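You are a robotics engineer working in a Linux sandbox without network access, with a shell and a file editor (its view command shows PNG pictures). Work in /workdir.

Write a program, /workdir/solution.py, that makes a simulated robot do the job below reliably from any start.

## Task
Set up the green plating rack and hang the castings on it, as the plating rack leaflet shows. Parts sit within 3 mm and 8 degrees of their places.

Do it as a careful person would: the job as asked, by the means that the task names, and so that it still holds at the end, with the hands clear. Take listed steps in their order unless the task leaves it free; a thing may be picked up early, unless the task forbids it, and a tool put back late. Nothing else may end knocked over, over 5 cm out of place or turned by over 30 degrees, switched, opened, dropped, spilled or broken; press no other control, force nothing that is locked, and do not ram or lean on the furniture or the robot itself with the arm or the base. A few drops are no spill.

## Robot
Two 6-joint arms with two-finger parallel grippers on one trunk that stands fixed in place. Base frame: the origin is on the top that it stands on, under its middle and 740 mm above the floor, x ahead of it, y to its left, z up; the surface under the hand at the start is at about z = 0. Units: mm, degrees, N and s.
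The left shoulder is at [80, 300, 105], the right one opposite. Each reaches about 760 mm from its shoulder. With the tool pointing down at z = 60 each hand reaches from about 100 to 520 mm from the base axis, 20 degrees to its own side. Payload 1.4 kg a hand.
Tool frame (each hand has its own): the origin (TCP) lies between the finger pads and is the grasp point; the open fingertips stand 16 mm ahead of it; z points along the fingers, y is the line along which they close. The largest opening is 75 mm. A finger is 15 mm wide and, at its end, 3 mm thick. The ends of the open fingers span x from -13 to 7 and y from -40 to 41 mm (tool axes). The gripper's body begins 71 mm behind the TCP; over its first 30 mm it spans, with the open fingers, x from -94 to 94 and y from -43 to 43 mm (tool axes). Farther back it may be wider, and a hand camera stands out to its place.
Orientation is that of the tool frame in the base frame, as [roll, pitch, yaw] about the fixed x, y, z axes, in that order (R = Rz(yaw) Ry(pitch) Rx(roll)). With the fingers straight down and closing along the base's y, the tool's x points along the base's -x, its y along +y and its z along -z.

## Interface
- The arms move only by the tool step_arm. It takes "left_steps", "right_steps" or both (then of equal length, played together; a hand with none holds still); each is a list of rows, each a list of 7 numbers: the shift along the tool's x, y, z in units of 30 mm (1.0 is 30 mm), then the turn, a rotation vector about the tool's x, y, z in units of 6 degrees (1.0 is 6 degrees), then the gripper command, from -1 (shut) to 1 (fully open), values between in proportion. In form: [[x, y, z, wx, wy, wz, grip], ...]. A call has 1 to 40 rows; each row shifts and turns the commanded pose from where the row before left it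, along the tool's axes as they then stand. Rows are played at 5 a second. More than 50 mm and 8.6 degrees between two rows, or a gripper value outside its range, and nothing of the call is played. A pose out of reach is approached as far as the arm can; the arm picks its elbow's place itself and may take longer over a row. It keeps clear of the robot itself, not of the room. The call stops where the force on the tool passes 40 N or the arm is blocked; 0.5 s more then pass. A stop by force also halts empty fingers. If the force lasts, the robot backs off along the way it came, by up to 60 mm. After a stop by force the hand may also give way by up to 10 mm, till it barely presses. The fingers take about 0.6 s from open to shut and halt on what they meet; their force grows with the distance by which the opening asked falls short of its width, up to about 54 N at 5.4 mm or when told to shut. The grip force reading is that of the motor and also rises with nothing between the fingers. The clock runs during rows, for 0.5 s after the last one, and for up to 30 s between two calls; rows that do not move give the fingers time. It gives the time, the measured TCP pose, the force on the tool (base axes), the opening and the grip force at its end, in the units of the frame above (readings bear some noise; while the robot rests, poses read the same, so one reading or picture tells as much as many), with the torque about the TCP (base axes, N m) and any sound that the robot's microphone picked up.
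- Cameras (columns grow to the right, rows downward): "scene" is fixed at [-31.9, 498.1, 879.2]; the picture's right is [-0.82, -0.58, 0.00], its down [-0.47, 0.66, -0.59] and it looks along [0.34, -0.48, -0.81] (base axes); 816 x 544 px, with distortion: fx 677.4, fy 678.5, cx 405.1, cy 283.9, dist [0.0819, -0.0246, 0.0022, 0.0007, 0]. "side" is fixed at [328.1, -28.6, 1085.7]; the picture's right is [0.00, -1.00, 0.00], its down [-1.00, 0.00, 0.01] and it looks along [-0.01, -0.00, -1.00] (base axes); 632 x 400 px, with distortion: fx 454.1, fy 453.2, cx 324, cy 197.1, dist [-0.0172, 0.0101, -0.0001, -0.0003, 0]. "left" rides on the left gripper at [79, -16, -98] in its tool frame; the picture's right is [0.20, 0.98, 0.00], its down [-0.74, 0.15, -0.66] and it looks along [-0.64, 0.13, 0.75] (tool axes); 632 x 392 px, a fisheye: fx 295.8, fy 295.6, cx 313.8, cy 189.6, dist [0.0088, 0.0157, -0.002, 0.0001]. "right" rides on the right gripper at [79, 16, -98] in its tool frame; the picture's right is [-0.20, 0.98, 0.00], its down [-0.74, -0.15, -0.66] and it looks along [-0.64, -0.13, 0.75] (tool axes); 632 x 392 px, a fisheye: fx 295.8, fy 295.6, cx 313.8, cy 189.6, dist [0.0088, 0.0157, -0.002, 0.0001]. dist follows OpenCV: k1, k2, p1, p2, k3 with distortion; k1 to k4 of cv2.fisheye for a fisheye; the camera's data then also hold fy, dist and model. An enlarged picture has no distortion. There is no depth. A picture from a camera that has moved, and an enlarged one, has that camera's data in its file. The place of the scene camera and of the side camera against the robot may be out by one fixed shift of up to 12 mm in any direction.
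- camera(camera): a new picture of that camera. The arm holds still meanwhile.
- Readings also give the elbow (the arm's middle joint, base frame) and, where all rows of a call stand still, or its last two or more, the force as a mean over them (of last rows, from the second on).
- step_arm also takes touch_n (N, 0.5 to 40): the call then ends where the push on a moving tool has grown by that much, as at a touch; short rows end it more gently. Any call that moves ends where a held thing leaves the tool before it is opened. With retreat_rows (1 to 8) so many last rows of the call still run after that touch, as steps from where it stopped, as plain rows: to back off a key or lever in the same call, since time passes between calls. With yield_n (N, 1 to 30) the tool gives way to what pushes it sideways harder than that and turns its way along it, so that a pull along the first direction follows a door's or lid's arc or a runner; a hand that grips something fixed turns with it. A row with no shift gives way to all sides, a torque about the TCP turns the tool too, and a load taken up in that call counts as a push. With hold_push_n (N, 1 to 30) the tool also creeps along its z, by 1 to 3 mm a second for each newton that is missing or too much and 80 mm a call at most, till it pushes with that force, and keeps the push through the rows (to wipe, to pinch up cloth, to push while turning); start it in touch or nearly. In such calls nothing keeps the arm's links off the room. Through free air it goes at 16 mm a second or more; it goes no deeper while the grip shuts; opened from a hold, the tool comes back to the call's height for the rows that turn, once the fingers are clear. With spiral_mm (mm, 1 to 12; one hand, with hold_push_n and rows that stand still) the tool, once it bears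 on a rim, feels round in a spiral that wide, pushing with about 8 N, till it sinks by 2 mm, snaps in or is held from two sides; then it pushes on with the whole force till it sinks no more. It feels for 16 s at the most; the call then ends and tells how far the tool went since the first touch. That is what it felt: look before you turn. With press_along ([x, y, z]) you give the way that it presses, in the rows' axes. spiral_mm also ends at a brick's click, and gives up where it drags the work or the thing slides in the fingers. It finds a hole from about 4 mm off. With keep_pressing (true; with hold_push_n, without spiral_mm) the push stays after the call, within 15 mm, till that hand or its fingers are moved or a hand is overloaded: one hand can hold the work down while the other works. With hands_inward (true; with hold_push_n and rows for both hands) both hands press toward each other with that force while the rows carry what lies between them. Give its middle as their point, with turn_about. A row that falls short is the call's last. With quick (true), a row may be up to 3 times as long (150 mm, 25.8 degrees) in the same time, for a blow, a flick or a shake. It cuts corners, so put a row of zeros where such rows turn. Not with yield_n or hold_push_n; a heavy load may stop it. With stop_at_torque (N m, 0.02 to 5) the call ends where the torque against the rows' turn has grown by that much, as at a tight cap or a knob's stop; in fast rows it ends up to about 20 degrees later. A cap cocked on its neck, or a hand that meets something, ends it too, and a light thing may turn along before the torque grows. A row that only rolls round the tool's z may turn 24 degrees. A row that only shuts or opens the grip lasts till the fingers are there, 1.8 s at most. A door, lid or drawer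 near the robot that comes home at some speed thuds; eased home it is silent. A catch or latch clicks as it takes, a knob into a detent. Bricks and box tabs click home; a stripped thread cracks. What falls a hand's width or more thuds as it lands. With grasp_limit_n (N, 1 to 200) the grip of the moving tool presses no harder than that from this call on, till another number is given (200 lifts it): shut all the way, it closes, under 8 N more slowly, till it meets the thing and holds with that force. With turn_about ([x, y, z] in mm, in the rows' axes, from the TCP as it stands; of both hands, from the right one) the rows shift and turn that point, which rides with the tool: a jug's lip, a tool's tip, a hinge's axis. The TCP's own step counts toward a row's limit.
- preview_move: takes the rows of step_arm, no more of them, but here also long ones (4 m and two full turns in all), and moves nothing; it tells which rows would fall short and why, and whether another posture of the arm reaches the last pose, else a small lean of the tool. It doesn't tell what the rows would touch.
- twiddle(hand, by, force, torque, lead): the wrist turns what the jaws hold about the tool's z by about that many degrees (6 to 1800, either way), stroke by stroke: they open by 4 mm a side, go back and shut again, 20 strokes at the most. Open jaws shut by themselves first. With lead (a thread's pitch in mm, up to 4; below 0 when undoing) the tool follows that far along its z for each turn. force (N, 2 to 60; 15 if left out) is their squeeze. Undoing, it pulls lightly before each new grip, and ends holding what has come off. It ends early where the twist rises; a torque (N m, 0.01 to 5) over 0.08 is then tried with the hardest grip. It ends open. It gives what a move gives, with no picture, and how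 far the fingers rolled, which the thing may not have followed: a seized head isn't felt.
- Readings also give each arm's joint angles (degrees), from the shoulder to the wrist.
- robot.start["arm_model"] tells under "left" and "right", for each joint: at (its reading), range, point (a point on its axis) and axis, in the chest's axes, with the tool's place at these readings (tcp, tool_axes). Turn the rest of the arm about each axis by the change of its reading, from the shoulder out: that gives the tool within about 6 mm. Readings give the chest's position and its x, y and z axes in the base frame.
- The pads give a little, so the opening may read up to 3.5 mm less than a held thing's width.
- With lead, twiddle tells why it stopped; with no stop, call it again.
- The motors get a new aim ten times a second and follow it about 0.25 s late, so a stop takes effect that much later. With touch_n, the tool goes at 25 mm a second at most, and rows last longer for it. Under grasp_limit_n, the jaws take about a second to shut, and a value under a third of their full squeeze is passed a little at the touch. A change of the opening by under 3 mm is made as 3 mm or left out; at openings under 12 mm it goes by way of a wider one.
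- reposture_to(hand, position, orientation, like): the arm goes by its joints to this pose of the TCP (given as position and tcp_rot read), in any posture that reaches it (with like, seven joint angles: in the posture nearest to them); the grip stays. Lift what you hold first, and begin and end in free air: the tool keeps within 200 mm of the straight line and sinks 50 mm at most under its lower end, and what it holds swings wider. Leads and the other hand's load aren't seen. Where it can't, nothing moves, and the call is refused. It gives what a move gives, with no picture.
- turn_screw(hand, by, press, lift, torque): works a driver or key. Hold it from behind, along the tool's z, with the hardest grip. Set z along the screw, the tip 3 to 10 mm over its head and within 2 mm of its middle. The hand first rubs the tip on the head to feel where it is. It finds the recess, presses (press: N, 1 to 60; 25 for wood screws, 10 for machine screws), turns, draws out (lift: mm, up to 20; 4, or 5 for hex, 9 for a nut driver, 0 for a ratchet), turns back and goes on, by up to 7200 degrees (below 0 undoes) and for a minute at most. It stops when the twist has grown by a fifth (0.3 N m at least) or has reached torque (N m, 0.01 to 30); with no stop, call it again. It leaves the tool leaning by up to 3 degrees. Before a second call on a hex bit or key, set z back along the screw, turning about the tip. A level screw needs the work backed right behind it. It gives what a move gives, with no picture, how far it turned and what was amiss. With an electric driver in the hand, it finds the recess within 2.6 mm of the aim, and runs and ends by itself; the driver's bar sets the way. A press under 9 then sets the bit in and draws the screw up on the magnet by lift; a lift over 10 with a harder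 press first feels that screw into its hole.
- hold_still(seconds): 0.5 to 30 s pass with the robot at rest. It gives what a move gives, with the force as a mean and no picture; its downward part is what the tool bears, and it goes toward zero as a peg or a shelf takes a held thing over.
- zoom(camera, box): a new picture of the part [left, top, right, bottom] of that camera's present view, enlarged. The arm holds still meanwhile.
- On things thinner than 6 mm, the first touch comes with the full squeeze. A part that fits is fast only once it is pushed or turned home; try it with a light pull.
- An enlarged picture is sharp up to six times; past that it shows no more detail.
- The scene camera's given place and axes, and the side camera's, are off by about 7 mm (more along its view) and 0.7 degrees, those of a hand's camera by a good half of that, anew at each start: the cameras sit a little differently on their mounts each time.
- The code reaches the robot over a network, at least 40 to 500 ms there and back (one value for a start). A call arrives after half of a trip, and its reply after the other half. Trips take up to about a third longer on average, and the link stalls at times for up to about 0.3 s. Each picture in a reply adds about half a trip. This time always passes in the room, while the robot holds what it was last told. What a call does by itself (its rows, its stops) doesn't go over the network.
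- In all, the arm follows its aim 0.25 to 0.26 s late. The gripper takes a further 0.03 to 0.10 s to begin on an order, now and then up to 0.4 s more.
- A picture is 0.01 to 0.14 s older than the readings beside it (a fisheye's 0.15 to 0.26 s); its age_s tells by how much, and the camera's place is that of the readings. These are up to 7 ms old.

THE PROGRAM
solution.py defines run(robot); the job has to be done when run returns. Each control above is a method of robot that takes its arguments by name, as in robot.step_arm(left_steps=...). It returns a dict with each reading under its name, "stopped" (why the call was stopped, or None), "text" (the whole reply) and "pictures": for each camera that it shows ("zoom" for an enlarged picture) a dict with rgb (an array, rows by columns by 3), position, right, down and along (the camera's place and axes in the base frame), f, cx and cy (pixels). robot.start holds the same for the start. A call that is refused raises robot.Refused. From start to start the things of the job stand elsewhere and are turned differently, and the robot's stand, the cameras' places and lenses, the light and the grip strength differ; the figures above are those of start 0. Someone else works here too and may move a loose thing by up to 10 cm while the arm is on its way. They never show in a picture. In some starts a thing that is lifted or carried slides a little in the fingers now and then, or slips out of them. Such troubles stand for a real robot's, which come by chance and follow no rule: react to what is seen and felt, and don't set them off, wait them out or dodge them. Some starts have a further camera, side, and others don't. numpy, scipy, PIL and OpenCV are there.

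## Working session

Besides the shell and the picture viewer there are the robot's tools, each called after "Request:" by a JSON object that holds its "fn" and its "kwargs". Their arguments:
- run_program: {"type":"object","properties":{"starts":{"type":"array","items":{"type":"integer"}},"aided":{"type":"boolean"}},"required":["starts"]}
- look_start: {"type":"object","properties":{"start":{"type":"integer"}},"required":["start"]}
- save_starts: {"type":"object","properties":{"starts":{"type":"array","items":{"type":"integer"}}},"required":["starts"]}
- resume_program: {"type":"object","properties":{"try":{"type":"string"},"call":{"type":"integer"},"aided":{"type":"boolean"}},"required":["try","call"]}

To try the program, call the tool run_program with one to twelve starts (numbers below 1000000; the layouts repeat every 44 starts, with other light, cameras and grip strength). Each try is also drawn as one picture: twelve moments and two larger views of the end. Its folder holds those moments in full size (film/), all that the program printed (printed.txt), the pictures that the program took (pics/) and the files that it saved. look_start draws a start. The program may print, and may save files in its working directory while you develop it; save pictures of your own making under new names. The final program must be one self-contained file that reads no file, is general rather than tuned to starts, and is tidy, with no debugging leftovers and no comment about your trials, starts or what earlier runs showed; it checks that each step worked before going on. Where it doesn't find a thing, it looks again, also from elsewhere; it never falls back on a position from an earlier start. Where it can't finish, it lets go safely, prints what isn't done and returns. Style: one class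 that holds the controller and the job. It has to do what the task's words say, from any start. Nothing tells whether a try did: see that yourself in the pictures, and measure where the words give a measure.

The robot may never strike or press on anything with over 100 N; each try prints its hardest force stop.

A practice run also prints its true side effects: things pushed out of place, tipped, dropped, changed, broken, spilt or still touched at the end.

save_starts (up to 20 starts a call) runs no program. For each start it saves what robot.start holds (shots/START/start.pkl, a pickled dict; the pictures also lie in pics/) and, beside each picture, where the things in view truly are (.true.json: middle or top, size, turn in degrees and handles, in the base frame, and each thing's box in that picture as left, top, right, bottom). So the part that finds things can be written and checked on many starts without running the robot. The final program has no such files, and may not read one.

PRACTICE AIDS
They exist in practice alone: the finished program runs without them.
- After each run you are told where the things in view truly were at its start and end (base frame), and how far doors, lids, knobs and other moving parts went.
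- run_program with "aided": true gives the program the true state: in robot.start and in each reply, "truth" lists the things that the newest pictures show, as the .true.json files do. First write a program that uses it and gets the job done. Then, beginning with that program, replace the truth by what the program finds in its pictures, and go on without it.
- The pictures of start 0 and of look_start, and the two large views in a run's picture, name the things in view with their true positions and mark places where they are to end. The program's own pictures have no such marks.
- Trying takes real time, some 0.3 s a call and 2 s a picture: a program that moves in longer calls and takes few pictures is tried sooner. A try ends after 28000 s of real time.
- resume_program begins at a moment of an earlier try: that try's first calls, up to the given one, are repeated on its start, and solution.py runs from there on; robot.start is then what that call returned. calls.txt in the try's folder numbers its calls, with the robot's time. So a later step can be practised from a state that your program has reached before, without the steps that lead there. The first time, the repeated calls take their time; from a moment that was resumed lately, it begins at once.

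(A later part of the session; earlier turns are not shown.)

```bash
cd /workdir && python3 a37.py 38.23 38.7 && cat dv.py && cat src/dbg.txt && sed -n '/^def resting/,/^class /p' src/p3.py
```

```text
38.23 30 sc best 1 margin 0.86 | 100/13 100/184 1/0 1/18 14/77 22/13
38.23 36 sc best 1 margin 0.75 | 100/37 100/186 0/0 0/17 8/96 0/35
38.23 42 sc best 1 margin 0.86 | 100/11 100/182 0/0 0/20 0/89 0/9
38.23 83 sc best 1 margin 0.91 | 100/13 100/194 1/0 0/15 13/75 0/11
38.23 93 sc best 1 margin 0.74 | 100/37 100/185 1/0 0/15 0/105 12/24
38.23 99 si best 1 margin 0.87 | 100/10 100/188 3/8 1/133 43/161 47/8
38.23 155 sc best 1 margin 0.90 | 100/12 100/191 0/0 1/14 8/77 0/13
38.23 165 sc best 1 margin 0.84 | 100/21 100/189 0/0 1/17 7/88 0/22
38.23 206 sc best 3 margin 0.55 | 0/8 0/9 95/24 100/124 0/9 1/24
38.23 212 si best 1 margin 0.91 | 100/8 100/189 3/14 1/74 24/180 5/10
38.23 247 sc best 3 margin 0.74 | 2/19 0/8 96/22 100/161 1/11 5/27
38.23 251 sc best 1 margin 0.93 | 100/13 100/198 1/0 1/19 11/83 40/11
38.23 291 sc best 1 margin 0.94 | 100/11 100/198 1/0 1/17 11/86 2/9
38.23 299 sc best 3 margin 0.59 | 3/21 3/7 97/23 100/136 1/8 50/17
38.23 362 sc best 3 margin 0.26 | 1/9 1/19 89/151 99/184 54/14 0/12
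38.23 419 sc best 2 margin 0.61 | 0/40 3/11 100/162 95/52 1/9 89/14
38.23 502 sc best 3 margin 0.11 | 0/11 0/18 95/150 100/162 91/15 0/9
38.7 32 sc best 0 margin 0.82 | 100/170 95/14 0/0 1/29 9/31 0/29
38.7 38 sc best 1 margin 0.86 | 100/10 100/181 0/0 1/34 1/81 2/11
38.7 44 sc best 1 margin 0.89 | 100/10 100/187 34/0 1/44 0/76 89/10
38.7 107 sc best 0 margin 0.81 | 100/170 95/17 0/0 1/29 2/28 0/30
38.7 115 sc best 3 margin 0.68 | 1/9 1/24 94/0 100/124 5/29 0/9
38.7 176 sc best 2 margin 0.02 | 3/23 3/12 98/190 92/200 48/9 56/17
38.7 221 sc best 2 margin 0.02 | 3/23 3/12 98/190 91/200 48/7 55/18
38.7 300 sc best 2 margin 0.31 | 8/27 0/16 100/62 100/0 2/10 3/17
38.7 434 sc best 3 margin 0.67 | 3/14 3/75 95/62 100/186 3/14 0/14
38.7 489 sc best 3 margin 0.67 | 8/14 7/76 95/62 100/186 2/16 0/13
import pickle,json,glob,time,sys
_src=''.join(open(f).read() for f in sorted(glob.glob('/workdir/src/p*.py')));open('/tmp/all.py','w').write(_src);exec(compile(_src,'/tmp/all.py','exec'))
np.set_printoptions(suppress=True,linewidth=200,precision=2)
def mkview(p,C=None,k=1):
    if C is None:
        R=np.array([p['right'],p['down'],p['along']]).T;u,_,v=np.linalg.svd(R);C=frame(*p['position']);C[:3,:3]=u@v
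    rgb=p['rgb'] if k==1 else cv2.resize(p['rgb'],None,fx=k,fy=k,interpolation=cv2.INTER_AREA)
    return Bag(rgb=rgb,f=p['f']*k,centre=(np.array([p['cx'],p['cy']])+.5)*k-.5,pose=C,cache={},hidden=np.zeros(rgb.shape[:2],np.uint8))
def over(v,items,size=420,crop=True,hidden=None,txt=''):
    hd=v.hidden if hidden is None else hidden
    U=[outline(v,s,T,hd)[1] for s,T in items];h,w=v.rgb.shape[:2];lo=np.zeros(2);n=max(h,w)
    if crop and items:
        a=np.clip(project(v,apply(items[0][1],items[0][0].hulls.reshape(-1,3))),0,[w,h]);n=min(n,np.ptp(a,axis=0).max()*1.35+16);lo=(a.min(0)+a.max(0)-n)/2
    z=size/n;g=(255*(v.rgb[...,::-1]/255.)**.7).astype(np.uint8);g[...,0][hd>0]=g[...,0][hd>0]*.7+60
    im=cv2.warpAffine(g,np.array([[z,0,-z*lo[0]],[0,z,-z*lo[1]]]),(size,size if crop and items else int(h*z)),flags=cv2.INTER_CUBIC)
    for u in U:
        for x in u: cv2.circle(im,tuple(((x-lo)*z*8).round().astype(int)),6,(255,0,255),-1,16,3)
    cv2.putText(im,txt,(2,12),0,.42,(0,255,255));return im
def tile(ims,n):
    h=max(i.shape[0] for i in ims);w=max(i.shape[1] for i in ims);M=np.zeros((h*((len(ims)+n-1)//n),w*n,3),np.uint8)
    for k,i in enumerate(ims): M[k//n*h:k//n*h+i.shape[0],k%n*w:k%n*w+i.shape[1]]=i
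    return M
def show(ims,n=4): cv2.imwrite('/workdir/m.png',tile(ims,n))
def rpyT(p,r): T=frame(*p);T[:3,:3]=Rotation.from_euler('xyz',r,degrees=True).as_matrix();return T
def undist(p,f=None,size=None,c=None):
    K=np.array([[p['f'],0,p['cx']],[0,p['fy'],p['cy']],[0,0,1]]);f=f or p['f'];size=size or p['rgb'].shape[1::-1];c=c or (p['cx'],p['cy'])
    N=np.array([[f,0,c[0]],[0,f,c[1]],[0,0,1.]]);D=np.array(p['dist'],float)
    m=(cv2.fisheye if len(D)==4 else cv2).initUndistortRectifyMap(K,D,np.eye(3),N,size,cv2.CV_32FC1)
    return dict(p,rgb=cv2.remap(p['rgb'],*m,cv2.INTER_CUBIC),f=f,cx=c[0],cy=c[1])
def bundle(build,P,sig,obs,iters=4,reach=4):
    """obs: Bag(v,T,T0,cov); shape parameters refined by comparing outlines"""
    from scipy.spatial import cKDTree
    P=np.array(P,float);P0=P.copy()
    for it in range(iters):
        S=build(P);Ss=[build(P+.3*e) for e in np.eye(len(P))];H=np.diag(1/np.square(sig));g=H@(P0-P);sc=[]
        for o in obs:
            r=fit(o.v,S,o.T0,o.cov,o.v.hidden,start=o.T,reaches=(7,5,4,3));o.T=r.pose;sc.append(r.score)
            X,u,m=outline(o.v,S,o.T,o.v.hidden);d,ok=nearest_edges(o.v,S.colour,u,m,reach);X,u,m,d=X[ok],u[ok],m[ok],d[ok]
            A=[]
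            for s in Ss:
                _,u2,m2=outline(o.v,s,o.T,o.v.hidden);k=cKDTree(np.c_[u2,5*m2]).query(np.c_[u,5*m])[1];A.append(np.clip(((u2[k]-u)*m2[k]).sum(1),-3,3)/.3)
            A=np.array(A).T;B=sensitivity(o.v,o.T,X,m);w=1/(1+(d/1.5)**2)/2;Pi=inv(o.cov)
            Hb=inv(B.T@(B*w[:,None])+Pi);C=A.T@(B*w[:,None]);H+=A.T@(A*w[:,None])-C@Hb@C.T;g+=A.T@(w*d)-C@Hb@(B.T@(w*d)-Pi@twist(inv(o.T0)@o.T))
        P+=np.linalg.solve(H,g)*.8;print(it,round(np.mean(sc),3),P)
    return P

# ---- development logging
import pickle,time,sys,traceback,os
np.set_printoptions(suppress=True,linewidth=200,precision=2)
LOG=open('log.txt','w');T0=time.time();D=Bag(near=0,tc=0,tm={},rack=None,n=0,calls=0,t=0,fits=[],obs=[],mv=[])
_print=print
def L(*a): _print(f'[{D.calls} {D.t:.0f}s/{time.time()-T0:.0f}]',*a,file=LOG,flush=True)
def print(*a): L('PRINT',*a,'CRASH '+traceback.format_exc() if isinstance(a[0],FAILED_MEASURES) else '')
class Spy:
    def __init__(s,r): s.r=r;s.start=r.start;s.Refused=r.Refused
    def __getattr__(s,n):
        def f(**k):
            t0=time.time();r=getattr(s.r,n)(**k);D.tm[n]=D.tm.get(n,0)+np.array([1,time.time()-t0]);D.calls+=1;D.t=r.get('t',D.t)
            for t in r.get('truth') or []:
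                if 'frame' in t['name'] and D.rack and t!=D.rack: L('!! RACK MOVED',t['centre'],t['yaw'],t['tilt'])
            if r.get('truth'): D.tc=D.calls;D.truth=r['truth'];D.rack=next((t for t in D.truth if 'frame' in t['name']),D.rack)
            if n!='zoom':
                D.last=r;ex=[l for l in r['text'].split('\n') if not l.startswith(('left_','right_','t:','chest','left joints','right joints','every row','stops so far'))]
                if ex: L('  text',n,ex)
            return r
        return f
_fit,_best=fit,best_fit
def rec(view,shape,r,hidden,guess,cov):
    who=next(n for i in range(2,9) if (n:=sys._getframe(i).f_code.co_name) not in('<genexpr>','tipped','likeliest','fit','best_fit'));k=next((k for k,s in [*SHAPES.items(),('cbar',CLOSE_UPS['bar'])] if s is shape),shape.colour);n=len(D.fits)
    L(f'  fit#{n} {who} {k} v{view.id}{view.name} sc {r.score:.2f} n{r.count}',twist(inv(guess)@r.pose) if cov is not None else np.r_[r.pose[:3,3],heading(r.pose)].round(1))
    D.fits.append(dict(v=view.id,kind=k,who=who,pose=r.pose,guess=guess,cov=cov,cam=view.pose.copy(),score=r.score,count=r.count,hidden=cv2.imencode('.png',hidden)[1]))
def fit(view,shape,guess,cov,hidden,*a,**k):
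    r=_fit(view,shape,guess,cov,hidden,*a,**k)
    if 'start' not in k and sys._getframe(1).f_code.co_name!='remeasure': rec(view,shape,r,hidden,guess,cov)
    return r
def best_fit(view,shape,guesses,sig,hidden):
    r=_best(view,shape,guesses,sig,hidden);rec(view,shape,r,hidden,guesses,None);return r
def truly(seat):
    if not D.rack or seat.kind=='hook': return ''
    S=frame(*D.rack['centre'][:2],rz=D.rack['yaw']+90)@seat.pose@frame(-11*(seat.kind=='bar'))
    c=[np.r_[apply(inv(S),t['centre']),(t['yaw']-D.rack['yaw']+90)%180-90,t.get('tilt',0)] for t in D.truth if t['name'].endswith(seat.kind)]
    return 'TRUE '+str(min(c,key=lambda e:norm(e[:3])).round(1)) if c else ''
class Dbg(PlatingRackJob):
    def take_view(s,*a):
        v=super().take_view(*a);v.id=D.n;D.n+=1
        D.obs.append(dict(name=v.name,jpg=cv2.imencode('.jpg',v.rgb,[1,90,cv2.IMWRITE_JPEG_SAMPLING_FACTOR,cv2.IMWRITE_JPEG_SAMPLING_FACTOR_444])[1],f=v.f,centre=v.centre,pose=v.pose,hidden=cv2.imencode('.png',v.hidden)[1],call=D.calls));return v
    def sight_rack(s,arm,*a):
        v=super().sight_rack(arm,*a);D.mv.append(('rack',arm.name,arm.q,arm.aim,arm.play,inv(s.rack.pose)@v.pose,arm.mount));L('  rack',s.errors[-3:],'trim',twist(arm.trim));return v
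    def drive(s,arm,path,pace=30.,free=True):
        q0,a0=arm.q,arm.aim;super().drive(arm,path,pace,free);D.mv.append(('drive',arm.name,q0,a0,np.array(path),arm.aim,arm.q,pace,free))
    def settle(s,arm,target,about,tol,*a,**k):
        e=lambda:twist(inv(about)@s.tool_pose(arm)@inv(target)@about);e0=e();c=D.calls;super().settle(arm,target,about,tol,*a,**k);L('  settle',D.calls-c,e0.round(1),'->',e().round(1),'F',D.last[arm.name+'_force'])
    def plan(s,seat):
        p=super().plan(seat)
        if p: L('  ->',p.arm.name,p.thing.pose[:3,3].round(),'grasp',twist(p.grasp.pose).round(),'via',p.via is not None and (p.via[:3,3].round(),round(heading(p.via))),round(p.cost,1))
        return p
    def inspect(s,arm,seat):
        super().inspect(arm,seat);seat.kind in RADIUS or not seat.thing or L('  MISS',seat.kind,(inv(seat.pose)@seat.thing.on_rack)[:3,3].round(1),np.round(s.seat_miss(seat),1),'yaw %.0f'%((heading(seat.thing.on_rack)+90)%180-90),truly(seat))
    def set_grip(s,arm,o): super().set_grip(arm,o);L('  grip',o,arm.opening,truly(D.seat) if o and s.busy and D.near else '')
    def bring(s,arm,p,*a,**k):
        r=super().bring(arm,p,*a,**k);D.near=1;D.lm=(s.held_miss(arm,p).round(1),truly(D.seat))
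        if not r: L('  BLOCKED',*D.lm,'F',D.last[arm.name+'_force'])
        return r
    def touch_down(s,arm,t):
        r=super().touch_down(arm,t);L('  TOUCH %.1f'%r,twist(inv(t)@s.tool_pose(arm)).round(1),'F',D.last[arm.name+'_force']);return r
    def let_go(s,arm):
        if D.near: L('  before',*D.lm)
        super().let_go(arm)
    def remeasure(s,t,views):
        r=super().remeasure(t,views);t.sc=r.score
        for v in views: D.fits.append(dict(v=v.id,kind=t.kind,who='review',pose=r.pose,guess=t.pose,cov=None,cam=v.pose.copy(),score=r.score,count=r.count,hidden=cv2.imencode('.png',s.masked_for(v,t))[1]))
        return r
    def review(s):
        super().review()
        if D.tc<D.calls-2: s.set_grip(s.arms[0],s.arms[0].grip)
        for t in s.seats:
            if t.thing and (t.kind==D.seat.kind or not s.is_done(t)): L('  REVIEW',t.kind,(inv(t.pose)@t.thing.on_rack)[:3,3].round(1),'%.0f'%s.seat_miss(t)[1],'yaw %.0f s%.2f'%((heading(t.thing.on_rack)+90)%180-90,t.thing.sc),truly(t))
    def sight_at_rack(s,arm,t,*a):
        r=super().sight_at_rack(arm,t,*a)
        if arm.held: L('  seen',r,(inv(D.seat.pose)@inv(s.rack.pose)@t.pose)[:3,3].round(1),truly(D.seat))
        return r
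    def sight_part(s,arm,t,*a):
        r=super().sight_part(arm,t,*a);c=[x['centre']+[x['yaw'],x.get('tilt',0)] for x in getattr(D,'truth',[]) if x['name'].endswith(t.kind)]
        if c: L('  is',min(c,key=lambda x:norm(x[:3]-t.pose[:3,3])))
        return r
    def correct_arm(s,arm,a,b):
        t=s.tool_pose(arm);super().correct_arm(arm,a,b);L('  CORRECT',arm.name,b.round(),(b-a).round(1),(apply(s.tool_pose(arm)@inv(t),a)-a).round(1))
    def work_on(s,seat):
        D.seat=seat;D.near=0;super().work_on(seat)
    def recover(s):
        D.bad=getattr(D,'bad',0)+1
        if D.bad>MAXBAD or sum(len(a.bumps) for a in s.arms)>4: raise KeyError('enough')
        super().recover()
    def dump(s):
        st={k:v for k,v in vars(s).items() if k not in('robot','lenses')}
        for v in s.overviews: v.cache={}
        for k in range(0,len(D.obs),200): pickle.dump(D.obs[k:k+200],open(f'obs{k:04d}.pkl','wb'))
        pickle.dump(dict(fits=D.fits,mv=D.mv,st=st,truth=getattr(D,'truth',None)),open('dbg.pkl','wb'))
def traced(name):
    f=getattr(Dbg,name)
    def g(s,*a,**k):
        L(name,*[getattr(x,'name',None) or getattr(x,'kind','') for x in a if isinstance(x,Bag)])
        try: return f(s,*a,**k)
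        except Setback as e: L('!!',name,e);raise
    setattr(Dbg,name,g)
for n in('find_rack','calibrate_arm','survey','travel','pick','seat_part','set_down','recover','plan','inspect','turn_hook','take_out','shift_casting','review'):
    if hasattr(Dbg,n): traced(n)
def run(robot):
    if NOSIDE: robot.start['pictures'].pop('side',None)
    j=Dbg(Spy(robot))
    try: main(j)
    except Exception: L(traceback.format_exc());_print(traceback.format_exc()[-90:])
    finally: L('TIME',D.tm);j.dump();sys.stdout.write(' '.join(f'{s.kind[0]}{"%.1f/%.0f"%j.seat_miss(s) if s.thing else "-"}' for s in j.seats))
def resting(kind):
    """The ways in which a part lies on a level top, the usual one first."""
    if kind in RADIUS:
        return [frame(z=RADIUS[kind]), frame(z=3.5, ry=90)]
    if kind == 'hook':
        return [frame(z=6.5, rx=96), frame(z=6.5, rx=-96)]
    return [frame(z=9), frame(z=3, ry=90), frame(z=9.3, ry=-150)]


def grasp(at, tilt, pad_x, pad_z, width, cost, askew=np.eye(4)):
    """A tool pose in a part's frame: down on to `at`, tilted toward its x, with that spot of the pads on it.

    Fingers that come `askew` turn the part square with them as they close; `righting` is that turn in the tool's frame.
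    """
    tool = frame(ry=180 - tilt) @ frame(-pad_x, 0, -pad_z)
    return Bag(pose=at @ askew @ tool, width=width, cost=cost, righting=inv(tool) @ askew @ tool)


def righted(way):
    return Bag(pose=way.pose @ inv(way.righting), width=way.width)


def released_at(kind, pose, way):
    """Where to let go of a part so that it comes to lie at `pose`.  A bar that is held by its faces topples on to its back."""
    if kind != 'bar' or way.width > 10 or abs(pose[2, 0]) < .9:
        return pose
    side = np.sign(way.pose[2, 2])
    return pose @ frame(3, 0, 9 * side, ry=55 * side) @ frame(-3, 0, -9 * side)


def grasps(kind):
    if kind in RADIUS:
        deep = {'ring': (.5, 11), 'medium hoop': (1, 12), 'large hoop': (0, 11.8)}[kind]
        ways = [(tilt, *deep) for tilt in (45, 39, 32, 54, 20, 5, -15)]
        ways += [(62, -2.3, 13.7), (70, -1.5, 14.2), (80, -.5, 14), (90, 1, 13.7)]
        return [grasp(np.eye(4), *way, 2 * RADIUS[kind], abs(way[0] - 43) / 10) for way in ways]
    if kind == 'bar':
        ways = [(60, 14), (60, 24), (60, 2), (55, -12), (45, 14), (45, 25), (45, 34), (30, 34), (35, 40), (25, 45), (15, 49)]
        from_above = [grasp(frame(0, end * along, max(1.5, tilt / 2 - 20), rz=-90 * end), tilt, 1, 12, 6,
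                            abs(tilt - 14) / 15 + (60 - along) / 15) for along, tilt in ways for end in (1, -1)]
        return from_above + [grasp(frame(0, end * along, ry=-90) @ frame(rz=-90 * end), tilt, 1, 14, 18, abs(tilt - 10) / 15 + 3 - along / 20)
                             for along in (56, 4) for tilt in (-12, 0, 15, 30) for end in (1, -1)]
    return [grasp(frame(rx=90 * face) @ frame(rz=90 * face * end), tilt, 1 + 1.5 * end, 13, 11.8, abs(tilt + 20) / 15)
            for tilt in (-20, -10, 0, 15) for face in (1, -1) for end in (1, -1)]


def shifting_grasps(kind):
    """Further grasps, which serve only to move a part out of a narrow place."""
    if kind in RADIUS:
        return ([grasp(frame(z=RADIUS[kind] - 2, rz=90), tilt, 1, 12.5, 7, 2) for tilt in (0, 30, -25)]
                + [grasp(frame(z=RADIUS[kind] - 4, rz=90), 0, 0, 11.5, 7, 16 + abs(lean) / 5, frame(rz=turn) @ frame(rx=lean))
                   for turn in (0, -30, 30) for lean in (0, -18, 18) if turn or lean]
                + [grasp(np.eye(4), -32, .5, 11, 2 * RADIUS[kind], 3)])
    if kind == 'bar':
        ways = [(0, 0), (0, -20), (30, 0), (30, -20), (55, -10), (95, -10), (-85, 25), (-105, 14), (-105, 40)]
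        return [grasp(frame(ry=over) @ frame(0, -end * along, 1.5, rz=-90 * end), tilt, 1, 12, 6, 1 + abs(along) / 20)
                for over in (0, 180) for along, tilt in ([(-4, 0), (-4, 25), (-56, 10), (48, 0)] if over else ways) for end in (1, -1)]
    spots = [(frame(), 11.8, 0)] + [(spot, 5.6, lean) for lean in (0, -25, 25) for spot in (
        frame(z=-18), frame(z=20), frame(3.8, 0, 35.2, ry=45), frame(13, 0, 39, ry=90), frame(26, 0, 22))]
    return [grasp(spot @ frame(rz=lean) @ frame(rx=90 * face) @ frame(rz=90 * end), tilt, 1 + tilt / 15, 14, width,
                  1 + abs(tilt) / 30 + 3 * (width < 6) + abs(lean) / 12)
            for spot, width, lean in spots for tilt in (0, -30, 35) for face in (1, -1) for end in (1, -1)]


def likenesses(kind):
    """The turns that leave a part as it is."""
    if kind not in RADIUS:
        return np.eye(4)[None]
    return np.array([frame(rz=flip) @ frame(rx=roll) for flip in (0, 180) for roll in range(0, 360, 9)])


PARTS = ['bar', *RADIUS, 'hook']
GRASPS = {kind: grasps(kind) for kind in PARTS}
TURNING_GRASPS = [grasp(frame(z=2, rz=way), tilt, 1.5, 12, 11.8, abs(tilt - 45) / 15)
                  for tilt in (45, 35, 60) for way in (0, 90, -90, 180)]
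SHIFTING_GRASPS = {kind: GRASPS[kind] + shifting_grasps(kind) for kind in PARTS}
LIKENESSES = {kind: likenesses(kind) for kind in PARTS}
TRAY_SLOTS = [(kind, frame(x, y, 5 + RADIUS[kind])) for kind, y in (('medium hoop', -3.8), ('large hoop', 52.2))
              for x in (-60, -20, 20, 60)]

SPARE_OPENING = {False: 14., True: 10.}  # on the table and at the rack
BACK_OFF = 28.
ATTEMPTS = 12
FAILED_MEASURES = (ArithmeticError, IndexError, ValueError, cv2.error)  # what a picture without a measurable thing may raise
TIGHT = 20.  # the cost of a reach that leaves no margin
THREADING = {'ring': 9.5, 'medium hoop': 11., 'large hoop': 11.}  # how high a casting is held to pass the prong's lip
SEAT_PLAY = {'bar': [2., 1., .5], 'hook': [3., 3., 6.], **dict.fromkeys(RADIUS, [1., 1., 6.])}  # likely turns
PARKED = np.array([0., -25, 110, 80, 0, 0])
MAST = np.array([[np.interp(z, [90, 570, 760], [0, -168, -120]), 0, z, 48 if z < 60 else 32] for z in range(0, 760, 30)])
FEET = np.array([[60, side * y, z, 50] for side in (1, -1) for y, z in ((235, 30), (365, 30), (300, 60), (300, 130))])
# An arm's errors: joint offsets, sag and play, then the tool's pose and the foot's place.
ARM_SIGMAS = np.r_[[2.] * 6, [.15] * 6, [.12] * 6, [1.5] * 3, [.4] * 3, [3.] * 3]
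ARM_GUESS = np.r_[[0.] * 12, [-.14, -.04, -.04, -.12, -.14, -.18], [0.] * 9]
# A joint's lag: its friction, the friction's growth with load, its sag under the arm's weight and under a bar's;
# then the drift of the command.
LAG_GUESS = np.r_[.38, .17, .45, .54, .63, .58, 0, .12, .07, .28, .33, 0, 0, -.026, -.028, -.04, -.06, 0,
                  0, .03, .047, .35, .48, .45, 0, 0, 0]
LAG_SIGMAS = np.r_[[.13] * 6, 0, .02, .03, .08, .1, 0, [.03] * 6, 0, .012, .015, .1, .1, .1, [.3] * 3]
WEIGHT = {'bar': 1., 'hook': .17, **dict.fromkeys(RADIUS, .05)}
LEAST_STEP = np.array([.12, .35, .25, .15, .15, .15])  # friction lets no joint move by less
REACH = np.array([7., 7, 6, 4, 4, 2.5])  # mm for a degree of each joint
HOME_GROUND = CORNERS[::2, :2] * [400, 385] + [140, 0]  # what the arms cover at the start
MAP_LOW, MAP_HIGH, MAP_CELL = np.array([-40, -800]), np.array([800, 800]), 4
MAP_CELLS = np.mgrid[MAP_LOW[0]:MAP_HIGH[0]:MAP_CELL, MAP_LOW[1]:MAP_HIGH[1]:MAP_CELL, 0:1][..., 0].transpose(1, 2, 0)


def map_cells(points):
    return tuple(np.clip((points[:, :2] - MAP_LOW) / MAP_CELL + .5, 0, np.subtract(MAP_CELLS.shape[:2], 1)).astype(int).T)


def cheapest(options):
    return min(options, key=lambda option: option.cost, default=None)


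class Setback(Exception):
```

```bash
cd /workdir && python3 - <<'E'
from v import *
for r in ('38.23','38.7'):
    D=load(r)
    print(r,' '.join('%d:%s/%s %.2f n%d'%(n,f['who'][:9],D['obs'][f['v']]['name'][0],f['score'],f.get('count',-1)) for n,f in enumerate(D['fits']) if f['kind']=='cbar'))
print(D['fits'][0].keys())
E
```

```text
38.23 62:sight_par/r 0.58 n200 63:sight_par/r 0.60 n198 115:sight_par/r 0.89 n237 116:sight_par/r 0.82 n201 117:sight_hel/r 0.79 n56 119:sight_hel/r 0.83 n60 122:sight_hel/r 0.81 n54 123:refit/l 0.86 n268 126:sight_hel/r 0.87 n45 127:refit/l 0.84 n260 130:sight_at_/r 0.80 n163 131:refit/l 0.90 n302 181:sight_par/l 0.80 n226 182:sight_par/l 0.58 n346 183:sight_par/l 0.60 n349 184:sight_hel/l 0.78 n259 269:sight_par/r 0.94 n169 270:sight_par/r 0.97 n121 271:sight_hel/r 0.98 n55 321:sight_par/l 0.70 n173 322:sight_par/l 0.91 n161 323:sight_hel/l 0.95 n106 325:sight_hel/l 0.96 n96 328:sight_hel/l 0.88 n98 329:refit/r 0.90 n201 332:sight_hel/l 0.86 n96 333:refit/r 0.92 n227 336:sight_at_/l 0.82 n144 337:refit/r 0.93 n244 338:sight_par/l 0.83 n230 339:sight_par/l 0.84 n189 340:sight_hel/l 0.78 n112 376:sight_par/l 0.91 n167 377:sight_par/l 1.00 n110 378:sight_hel/l 0.93 n56 380:sight_hel/l 1.00 n72 383:sight_hel/l 1.00 n63 384:refit/r 0.98 n218 387:sight_hel/l 0.00 n8 388:sight_hel/l 0.00 n10 389:sight_hel/l 0.00 n5 390:sight_hel/l 0.00 n9 391:sight_hel/l 0.17 n35 392:sight_hel/l 0.35 n23 393:sight_hel/l 0.12 n90 394:sight_hel/l 0.00 n25 395:sight_hel/l 0.04 n132 396:sight_hel/l 0.00 n36 397:sight_hel/l 0.07 n104 433:sight_par/l 0.86 n155 434:sight_par/l 0.85 n110 435:sight_hel/l 0.93 n56 437:sight_hel/l 0.41 n58 438:sight_hel/l 0.96 n57 441:sight_hel/l 0.16 n57 442:sight_hel/l 1.00 n54 443:refit/r 0.98 n192 445:sight_hel/l 0.97 n77 448:sight_hel/l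 0.00 n72 449:sight_hel/l 0.00 n61 450:sight_hel/l 0.00 n75 451:sight_hel/l 0.06 n31 452:sight_hel/l 0.92 n85 453:refit/r 0.96 n253 455:sight_hel/l 0.95 n64 458:sight_hel/l 0.03 n69 459:sight_hel/l 0.00 n59 460:sight_hel/l 0.00 n77 461:sight_hel/l 0.07 n29 462:sight_hel/l 0.92 n84 463:refit/r 0.65 n259 465:sight_hel/l 0.97 n68 468:sight_hel/l 1.00 n57 469:refit/r 0.98 n189 472:sight_hel/l 0.00 n10 473:sight_hel/l 0.38 n21 474:sight_hel/l 0.00 n7 475:sight_hel/l 0.00 n9 476:sight_hel/l 0.00 n10 477:sight_hel/l 0.43 n23 478:sight_hel/l 0.13 n113 479:sight_hel/l 0.00 n20 480:sight_hel/l 0.08 n36 481:sight_hel/l 0.00 n25 482:sight_hel/l 0.08 n101 512:sight_par/l 0.87 n159 513:sight_par/l 0.90 n110 514:sight_hel/l 0.94 n52 516:sight_hel/l 0.43 n65 517:sight_hel/l 1.00 n59
38.7 72:sight_par/l 0.83 n223 73:sight_par/l 0.86 n193 74:sight_hel/l 0.87 n110 76:sight_hel/l 0.88 n99 79:sight_hel/l 0.91 n102 80:refit/r 0.89 n218 83:sight_hel/l 0.89 n96 84:refit/r 0.93 n250 87:sight_at_/l 0.92 n157 88:refit/r 0.93 n261 93:sight_par/l 0.89 n190 94:sight_par/l 0.91 n170 95:sight_hel/l 0.84 n136 143:sight_par/l 1.00 n146 144:sight_par/l 0.93 n135 145:sight_hel/l 0.99 n85 147:sight_hel/l 0.90 n40 150:sight_hel/l 0.99 n82 151:refit/r 0.87 n181 154:sight_hel/l 0.99 n85 155:refit/r 0.83 n143 158:sight_at_/l 0.98 n133 159:refit/r 0.92 n212 160:sight_par/l 0.88 n161 161:sight_par/l 0.89 n149 162:sight_hel/l 0.74 n106 206:sight_par/l 0.08 n172 207:sight_par/l 0.50 n176 284:sight_par/l 0.75 n158 285:sight_par/l 0.89 n123 286:sight_hel/l 0.92 n64 338:sight_par/l 0.82 n170 339:sight_par/l 0.70 n121 340:sight_hel/l 0.85 n60 342:sight_hel/l 0.90 n82 345:sight_hel/l 0.92 n76 346:refit/r 0.57 n260 349:sight_hel/l 0.93 n72 350:refit/r 0.57 n267 352:sight_hel/l 0.77 n78 355:sight_hel/l 0.87 n78 356:refit/r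 0.59 n276 358:sight_hel/l 0.92 n84 361:sight_hel/l 0.10 n83 362:sight_hel/l 0.90 n71 363:refit/r 0.59 n280 366:sight_hel/l 1.00 n20 367:refit/r 0.57 n255 370:sight_at_/l 0.40 n25 371:sight_at_/l 0.55 n22 372:refit/r 0.60 n272 375:sight_hel/r 0.34 n67 376:sight_hel/r 0.81 n78 378:sight_hel/r 0.90 n92 381:sight_hel/r 0.62 n91 382:sight_hel/r 0.90 n88 383:refit/l 0.43 n143 385:sight_hel/r 0.89 n83 388:sight_hel/r 0.92 n87 389:refit/l 0.12 n146 391:sight_hel/r 0.90 n86 394:sight_hel/r 0.87 n87 395:refit/l 0.42 n130 397:sight_hel/r 0.90 n84 400:sight_hel/r 0.93 n89 401:refit/l 0.04 n142 403:sight_hel/r 0.90 n87 406:sight_hel/r 0.65 n89 407:refit/l 0.13 n152 461:sight_par/r 0.42 n162 462:sight_par/r 0.38 n175 515:sight_par/r 0.85 n176 516:sight_par/r 0.80 n153 517:sight_hel/r 0.92 n105 519:sight_hel/r 1.00 n97 522:sight_hel/r 0.95 n102 523:refit/l 0.92 n225 526:sight_hel/r 0.99 n94 527:refit/l 0.91 n241 530:sight_at_/r 0.90 n145 531:refit/l 0.88 n303
dict_keys(['v', 'kind', 'who', 'pose', 'guess', 'cov', 'cam', 'score', 'count', 'hidden'])
```

```bash
cd /workdir && python3 v.py s400 r38.23 362 502 376 378 383 387 448 r38.7 176 300 338 340 345
```

```text
(no output)
```

View /workdir/m.png

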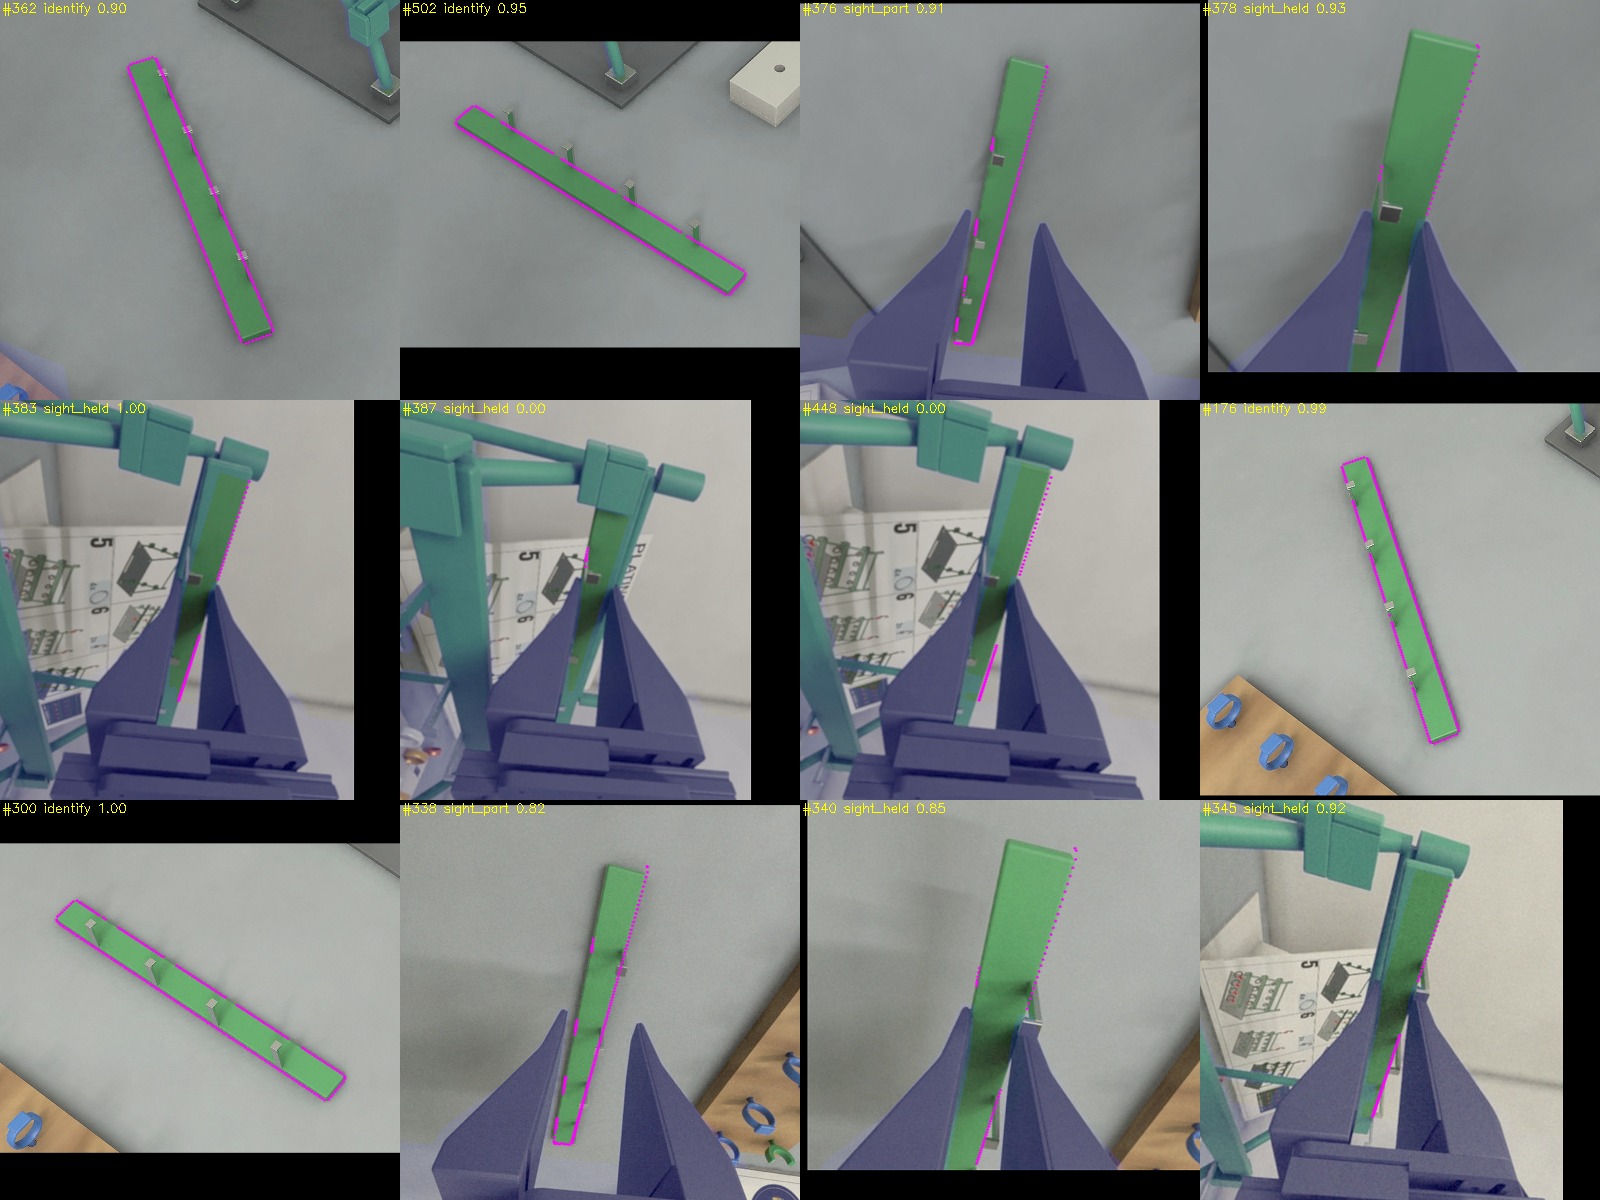

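```bash
cd /workdir && cat w.sh ed.py && d=$(ls -d runs/038_start23*) && awk '/fit#376/,/fit#397/' $d/log.txt | grep -v "rack \[" | grep -v "sight_rack" | cut -c1-190 | head -40; echo ....; awk '/fit#433/,/fit#472/' $d/log.txt | grep -v "rack \[" | grep -v "sight_rack" | cut -c1-190 | head -70
```

```text
#!/bin/bash
# w.sh RUN from to [width]
./lg.sh $1 | awk -F'[][]' -v a=$2 -v b=$3 '$2>=a && $2<=b' | grep -v "\] rack \[" | cut -c1-${4:-130}
import glob
def rep(a,b,n=1):
    hit=[f for f in glob.glob('/workdir/src/*') if a in open(f).read()]
    assert len(hit)==1,(len(hit),a[:70]);s=open(hit[0]).read();assert n==0 or s.count(a)==n,(s.count(a),a[:70]);open(hit[0],'w').write(s.replace(a,b))
def span(a,z,b):
    hit=[f for f in glob.glob('/workdir/src/p*') if a in open(f).read()];assert len(hit)==1,(len(hit),a[:70])
    s=open(hit[0]).read();assert s.count(a)==1,a;i=s.index(a);j=s.index(z,i+1) if z else len(s);open(hit[0],'w').write(s[:i]+b+s[j:])
[396 745s/890]   fit#376 sight_part cbar v243left sc 0.91 n167 [347.8 -40.    1.1 154.1]
[396 745s/890]   CORRECT left [301. -13.  17.] [1.2 0.9 1.5] [0.2 0.1 0.3]
[396 745s/890]   is [352.0, -36.0, 14.0, -27.0, 90]
[398 749s/894]   fit#377 sight_part cbar v244left sc 1.00 n110 [348.6 -40.1   1.3 155.8]
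[398 749s/894]   is [352.0, -36.0, 14.0, -27.0, 90]
[399 751s/895]   settle 0 [-0.9  0.3 -0.1 -0.1  0.1 -0.2] -> [-0.9  0.3 -0.1 -0.1  0.1 -0.2] F [0.6, 1.1, 1.3]
[400 753s/897]   grip 0 17.2 
[402 756s/902]   fit#378 sight_held cbar v245left sc 0.93 n56 [0.24 0.3  0.08 0.09 0.01 0.18]
[402 756s/902] seat_part left bar
[402 756s/902] travel left
[405 779s/926] travel right
[407 787s/934]   fit#380 sight_held cbar v246left sc 1.00 n72 [ 1.17 -0.13 -0.25 -0.05 -0.01  0.5 ]
[410 790s/940]   fit#383 sight_held cbar v248left sc 1.00 n63 [ 0.12  0.   -0.01 -0.    0.    0.04]
[410 790s/940]   fit#384 refit cbar v247right sc 0.98 n218 [-1.78  0.46  0.88 -0.3  -0.88 -0.5 ]
[410 790s/940]   seen True [-0.5 -4.7 29.5] TRUE [-1.  -4.7 28.9  0.   3. ]
[411 792s/941]   settle 0 [-0.4 -0.3  1.   0.  -0.1 -0.2] -> [-0.4 -0.3  1.   0.  -0.1 -0.2] F [-3.4, 9.7, -1.6]
[412 795s/944]   settle 0 [0.6 1.2 0.  0.1 0.1 0.2] -> [0.6 1.2 0.  0.1 0.1 0.2] F [0.0, 0.4, -0.3]
[416 806s/958]   fit#387 sight_held cbar v250left sc 0.00 n8 [0. 0. 0. 0. 0. 0.]
[416 806s/958]   fit#388 sight_held cbar v250left sc 0.00 n10 [0. 0. 0. 0. 0. 0.]
[416 806s/958]   fit#389 sight_held cbar v250left sc 0.00 n5 [0. 0. 0. 0. 0. 0.]
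[416 806s/958]   fit#390 sight_held cbar v250left sc 0.00 n9 [ 0. -0.  0.  0.  0.  0.]
[416 806s/958]   fit#391 sight_held cbar v250left sc 0.17 n35 [-5.4  -1.39 -0.15 -0.58  0.03 -8.37]
[416 806s/958]   fit#392 sight_held cbar v250left sc 0.35 n23 [ 0.27 -0.51  0.16  0.13  0.01  0.61]
[416 806s/958]   fit#393 sight_held cbar v250left sc 0.12 n90 [-3.6   0.08  0.17 -0.06  0.07 -3.06]
[416 806s/958]   fit#394 sight_held cbar v250left sc 0.00 n25 [ 0.33 -0.47  0.16  0.14  0.02  0.59]
[416 806s/958]   fit#395 sight_held cbar v250left sc 0.04 n132 [ 0.2   0.91  0.16 -0.15 -0.02  2.73]
[416 806s/958]   fit#396 sight_held cbar v250left sc 0.00 n36 [ 0.25 -0.22  0.13  0.12  0.01  0.54]
[416 806s/958]   fit#397 sight_held cbar v250left sc 0.07 n104 [ 3.15 -0.19  0.16 -0.14  0.    2.77]
....
[461 915s/1073]   fit#433 sight_part cbar v276left sc 0.86 n155 [ 256.2 -117.9    0.7  136.1]
[461 915s/1073]   CORRECT left [ 204. -119.   17.] [ 2.7 -1.6  1.9] [ 0.6 -0.3  0.3]
[461 915s/1073]   is [263.0, -118.0, 14.0, 2.0, 90]
[463 920s/1077]   fit#434 sight_part cbar v277left sc 0.85 n110 [ 257.1 -118.9    1.1  140. ]
[463 920s/1077]   is [263.0, -118.0, 14.0, 2.0, 90]
[467 930s/1084]   settle 3 [-0.6  0.5 -1.6  0.  -0.1 -0.2] -> [-1.5  0.5 -1.7 -0.4 -0.8 -0.1] F [3.9, -6.1, 0.9]
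[468 931s/1086]   grip 0 17.2 
[470 935s/1090]   fit#435 sight_held cbar v278left sc 0.93 n56 [-0.55  0.79  0.14  0.02 -0.01  0.33]
[470 935s/1090] seat_part left bar
[470 935s/1090] travel left
[473 955s/1110] travel right
[475 962s/1118]   fit#437 sight_held cbar v279left sc 0.41 n58 [-2.74 -0.13  0.41 -0.03 -0.02 -0.61]
[475 962s/1118]   fit#438 sight_held cbar v279left sc 0.96 n57 [10.34  0.   -0.29  0.53 -0.01 12.37]
[478 966s/1124]   fit#441 sight_held cbar v281left sc 0.16 n57 [ 4.06  0.1  -0.54  0.05  0.02  1.23]
[478 966s/1124]   fit#442 sight_held cbar v281left sc 1.00 n54 [12.25 -0.14 -0.54  0.56  0.12 12.75]
[478 966s/1124]   fit#443 refit cbar v280right sc 0.98 n192 [ 5.07 -1.27  2.06 -1.81 -0.65  5.22]
[478 966s/1124]   seen True [ 0.9 -8.7 29. ] TRUE [ 1.  -7.6 27.9  4.   4. ]
[481 974s/1133]   settle 2 [-0.6 -0.8 -3.  -0.8 -0.1  0. ] -> [-0.4  0.1  0.1 -0.  -0.5  0.1] F [1.4, -6.2, -0.7]
[485 983s/1145]   settle 3 [-0.9 -1.1  2.1 -0.6 -0.1 -0.2] -> [ 0.1 -0.6 -0.3  0.4  0.4 -0. ] F [1.4, -4.9, -0.3]
[487 993s/1158]   BLOCKED [-1.6 -1.8 11.5 -2.4 -0.5 -1. ] TRUE [-1.1  1.3 10.9  0.   2. ] F [0.1, 1.8, 1.8]
[488 998s/1166]   settle 0 [-0.8  0.  -2.   1.3  0.4 -0.1] -> [-0.8  0.  -2.   1.3  0.4 -0.1] F [0.0, 0.4, -3.6]
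[489 1001s/1168] travel left
[491 1009s/1179]   fit#445 sight_held cbar v282left sc 0.97 n77 [ 5.23  1.5  -0.66  0.17 -0.08  3.27]
[494 1014s/1186]   fit#448 sight_held cbar v284left sc 0.00 n72 [-3.91 -0.06  0.58 -0.08 -0.01 -1.29]
[494 1014s/1186]   fit#449 sight_held cbar v284left sc 0.00 n61 [14.6   1.69 -1.07  0.73 -0.13 12.93]
[494 1014s/1186]   fit#450 sight_held cbar v284left sc 0.00 n75 [-14.39   1.16   1.13  -0.74   0.13 -12.84]
[494 1014s/1186]   fit#451 sight_held cbar v284left sc 0.06 n31 [ 0.09  0.15  0.2   0.09 -0.03  1.47]
[494 1014s/1186]   fit#452 sight_held cbar v284left sc 0.92 n85 [-24.12  -0.32   1.35  -1.39   0.28 -24.92]
[494 1014s/1186]   fit#453 refit cbar v283right sc 0.96 n253 [-12.     3.61  -0.25   1.08  -0.3   -7.84]
[494 1014s/1186]   seen True [-7.2 -6.6 27. ] TRUE [-7.  -5.8 25.9 -2.   2. ]
[495 1018s/1191]   settle 0 [-0.1 -0.2 -0.4  0.4  0.2 -0.2] -> [-0.1 -0.2 -0.4  0.4  0.2 -0.2] F [-3.8, 9.9, -2.3]
[498 1025s/1198]   settle 2 [-0.3  0.4  4.4 -0.2 -0.   0.2] -> [-0.4 -0.3 -4.7  0.7  0.1  0.1] F [-4.3, 9.9, -0.9]
[498 1025s/1198]   BLOCKED [-0.4 -0.3 -3.9  0.7  0.1  0.1] TRUE [-0.  -3.7 10.9  1.   3. ] F [-4.3, 9.9, -0.9]
[500 1033s/1205]   settle 1 [ 0.2  0.2 -3.8  0.  -0.  -0. ] -> [ 0.3  0.  -1.  -0.1 -0.6 -0. ] F [1.3, -5.6, -0.5]
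[501 1035s/1207] travel left
[503 1043s/1216]   fit#455 sight_held cbar v285left sc 0.95 n64 [ 4.53  0.36 -0.69  0.12 -0.    1.48]
[506 1046s/1222]   fit#458 sight_held cbar v287left sc 0.03 n69 [-3.8  -0.11  0.6  -0.09 -0.02 -1.26]
[506 1046s/1222]   fit#459 sight_held cbar v287left sc 0.00 n59 [14.49  1.87 -1.23  0.86 -0.05 12.76]
[506 1046s/1222]   fit#460 sight_held cbar v287left sc 0.00 n77 [-14.56   0.53   1.32  -0.91   0.05 -12.87]
[506 1046s/1222]   fit#461 sight_held cbar v287left sc 0.07 n29 [ 0.09  0.12  0.19  0.11 -0.02  1.38]
[506 1046s/1222]   fit#462 sight_held cbar v287left sc 0.92 n84 [-24.91  -0.34   1.76  -1.7    0.13 -25.08]
[506 1046s/1222]   fit#463 refit cbar v286right sc 0.65 n259 [-9.31  0.75 -2.07  2.02  0.04 -5.06]
[506 1046s/1222]   seen True [-4.9 -9.9 29. ] TRUE [-6.  -5.8 29.9 -1.   3. ]
[508 1052s/1228]   settle 1 [-0.7 -1.3  1.6 -0.1 -0.1 -0. ] -> [ 0.1 -0.9 -0.4 -0.2  0.1  0.1] F [-0.5, -0.4, -1.0]
[511 1060s/1237]   settle 2 [-1.  -0.1  2.1  0.   0.1 -0.1] -> [-0.5 -0.6  3.9 -0.3 -0.2 -0. ] F [1.0, -3.7, 0.2]
[511 1060s/1237]   BLOCKED [-0.5 -0.6  3.5 -0.3 -0.2 -0. ] TRUE [-2.1 -0.7 17.9 -1.   4. ] F [1.0, -3.7, 0.2]
[512 1064s/1241]   settle 0 [-0.3  1.1 -2.2  0.7  0.3  0. ] -> [-0.3  1.1 -2.2  0.7  0.3  0. ] F [-0.6, -0.2, -3.7]
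[513 1066s/1244] travel left
[515 1068s/1248]   fit#465 sight_held cbar v288left sc 0.97 n68 [-2.45 -0.59 -0.11 -0.32 -0.07 -3.48]
[518 1072s/1254]   fit#468 sight_held cbar v290left sc 1.00 n57 [ 0.63  0.02 -0.12 -0.    0.    0.04]
[518 1072s/1254]   fit#469 refit cbar v289right sc 0.98 n189 [ 0.21  4.07  1.75 -1.1   0.15  1.98]
[518 1072s/1254]   seen True [ 0.5 -0.2 30.9] TRUE [-0.1 -0.7 30.9  3.   4. ]
[519 1076s/1257]   settle 0 [-0.5 -0.9 -0.  -0.   0.  -0.1] -> [-0.5 -0.9 -0.  -0.   0.  -0.1] F [3.3, -9.6, -1.9]
[522 1082s/1265]   settle 2 [0.8 1.  2.8 0.1 0.  0.2] -> [-0.5  0.4 -0.6  0.  -0.  -0.1] F [1.5, -3.4, -1.0]
[526 1091s/1278]   fit#472 sight_held cbar v292left sc 0.00 n10 [0. 0. 0. 0. 0. 0.]
```

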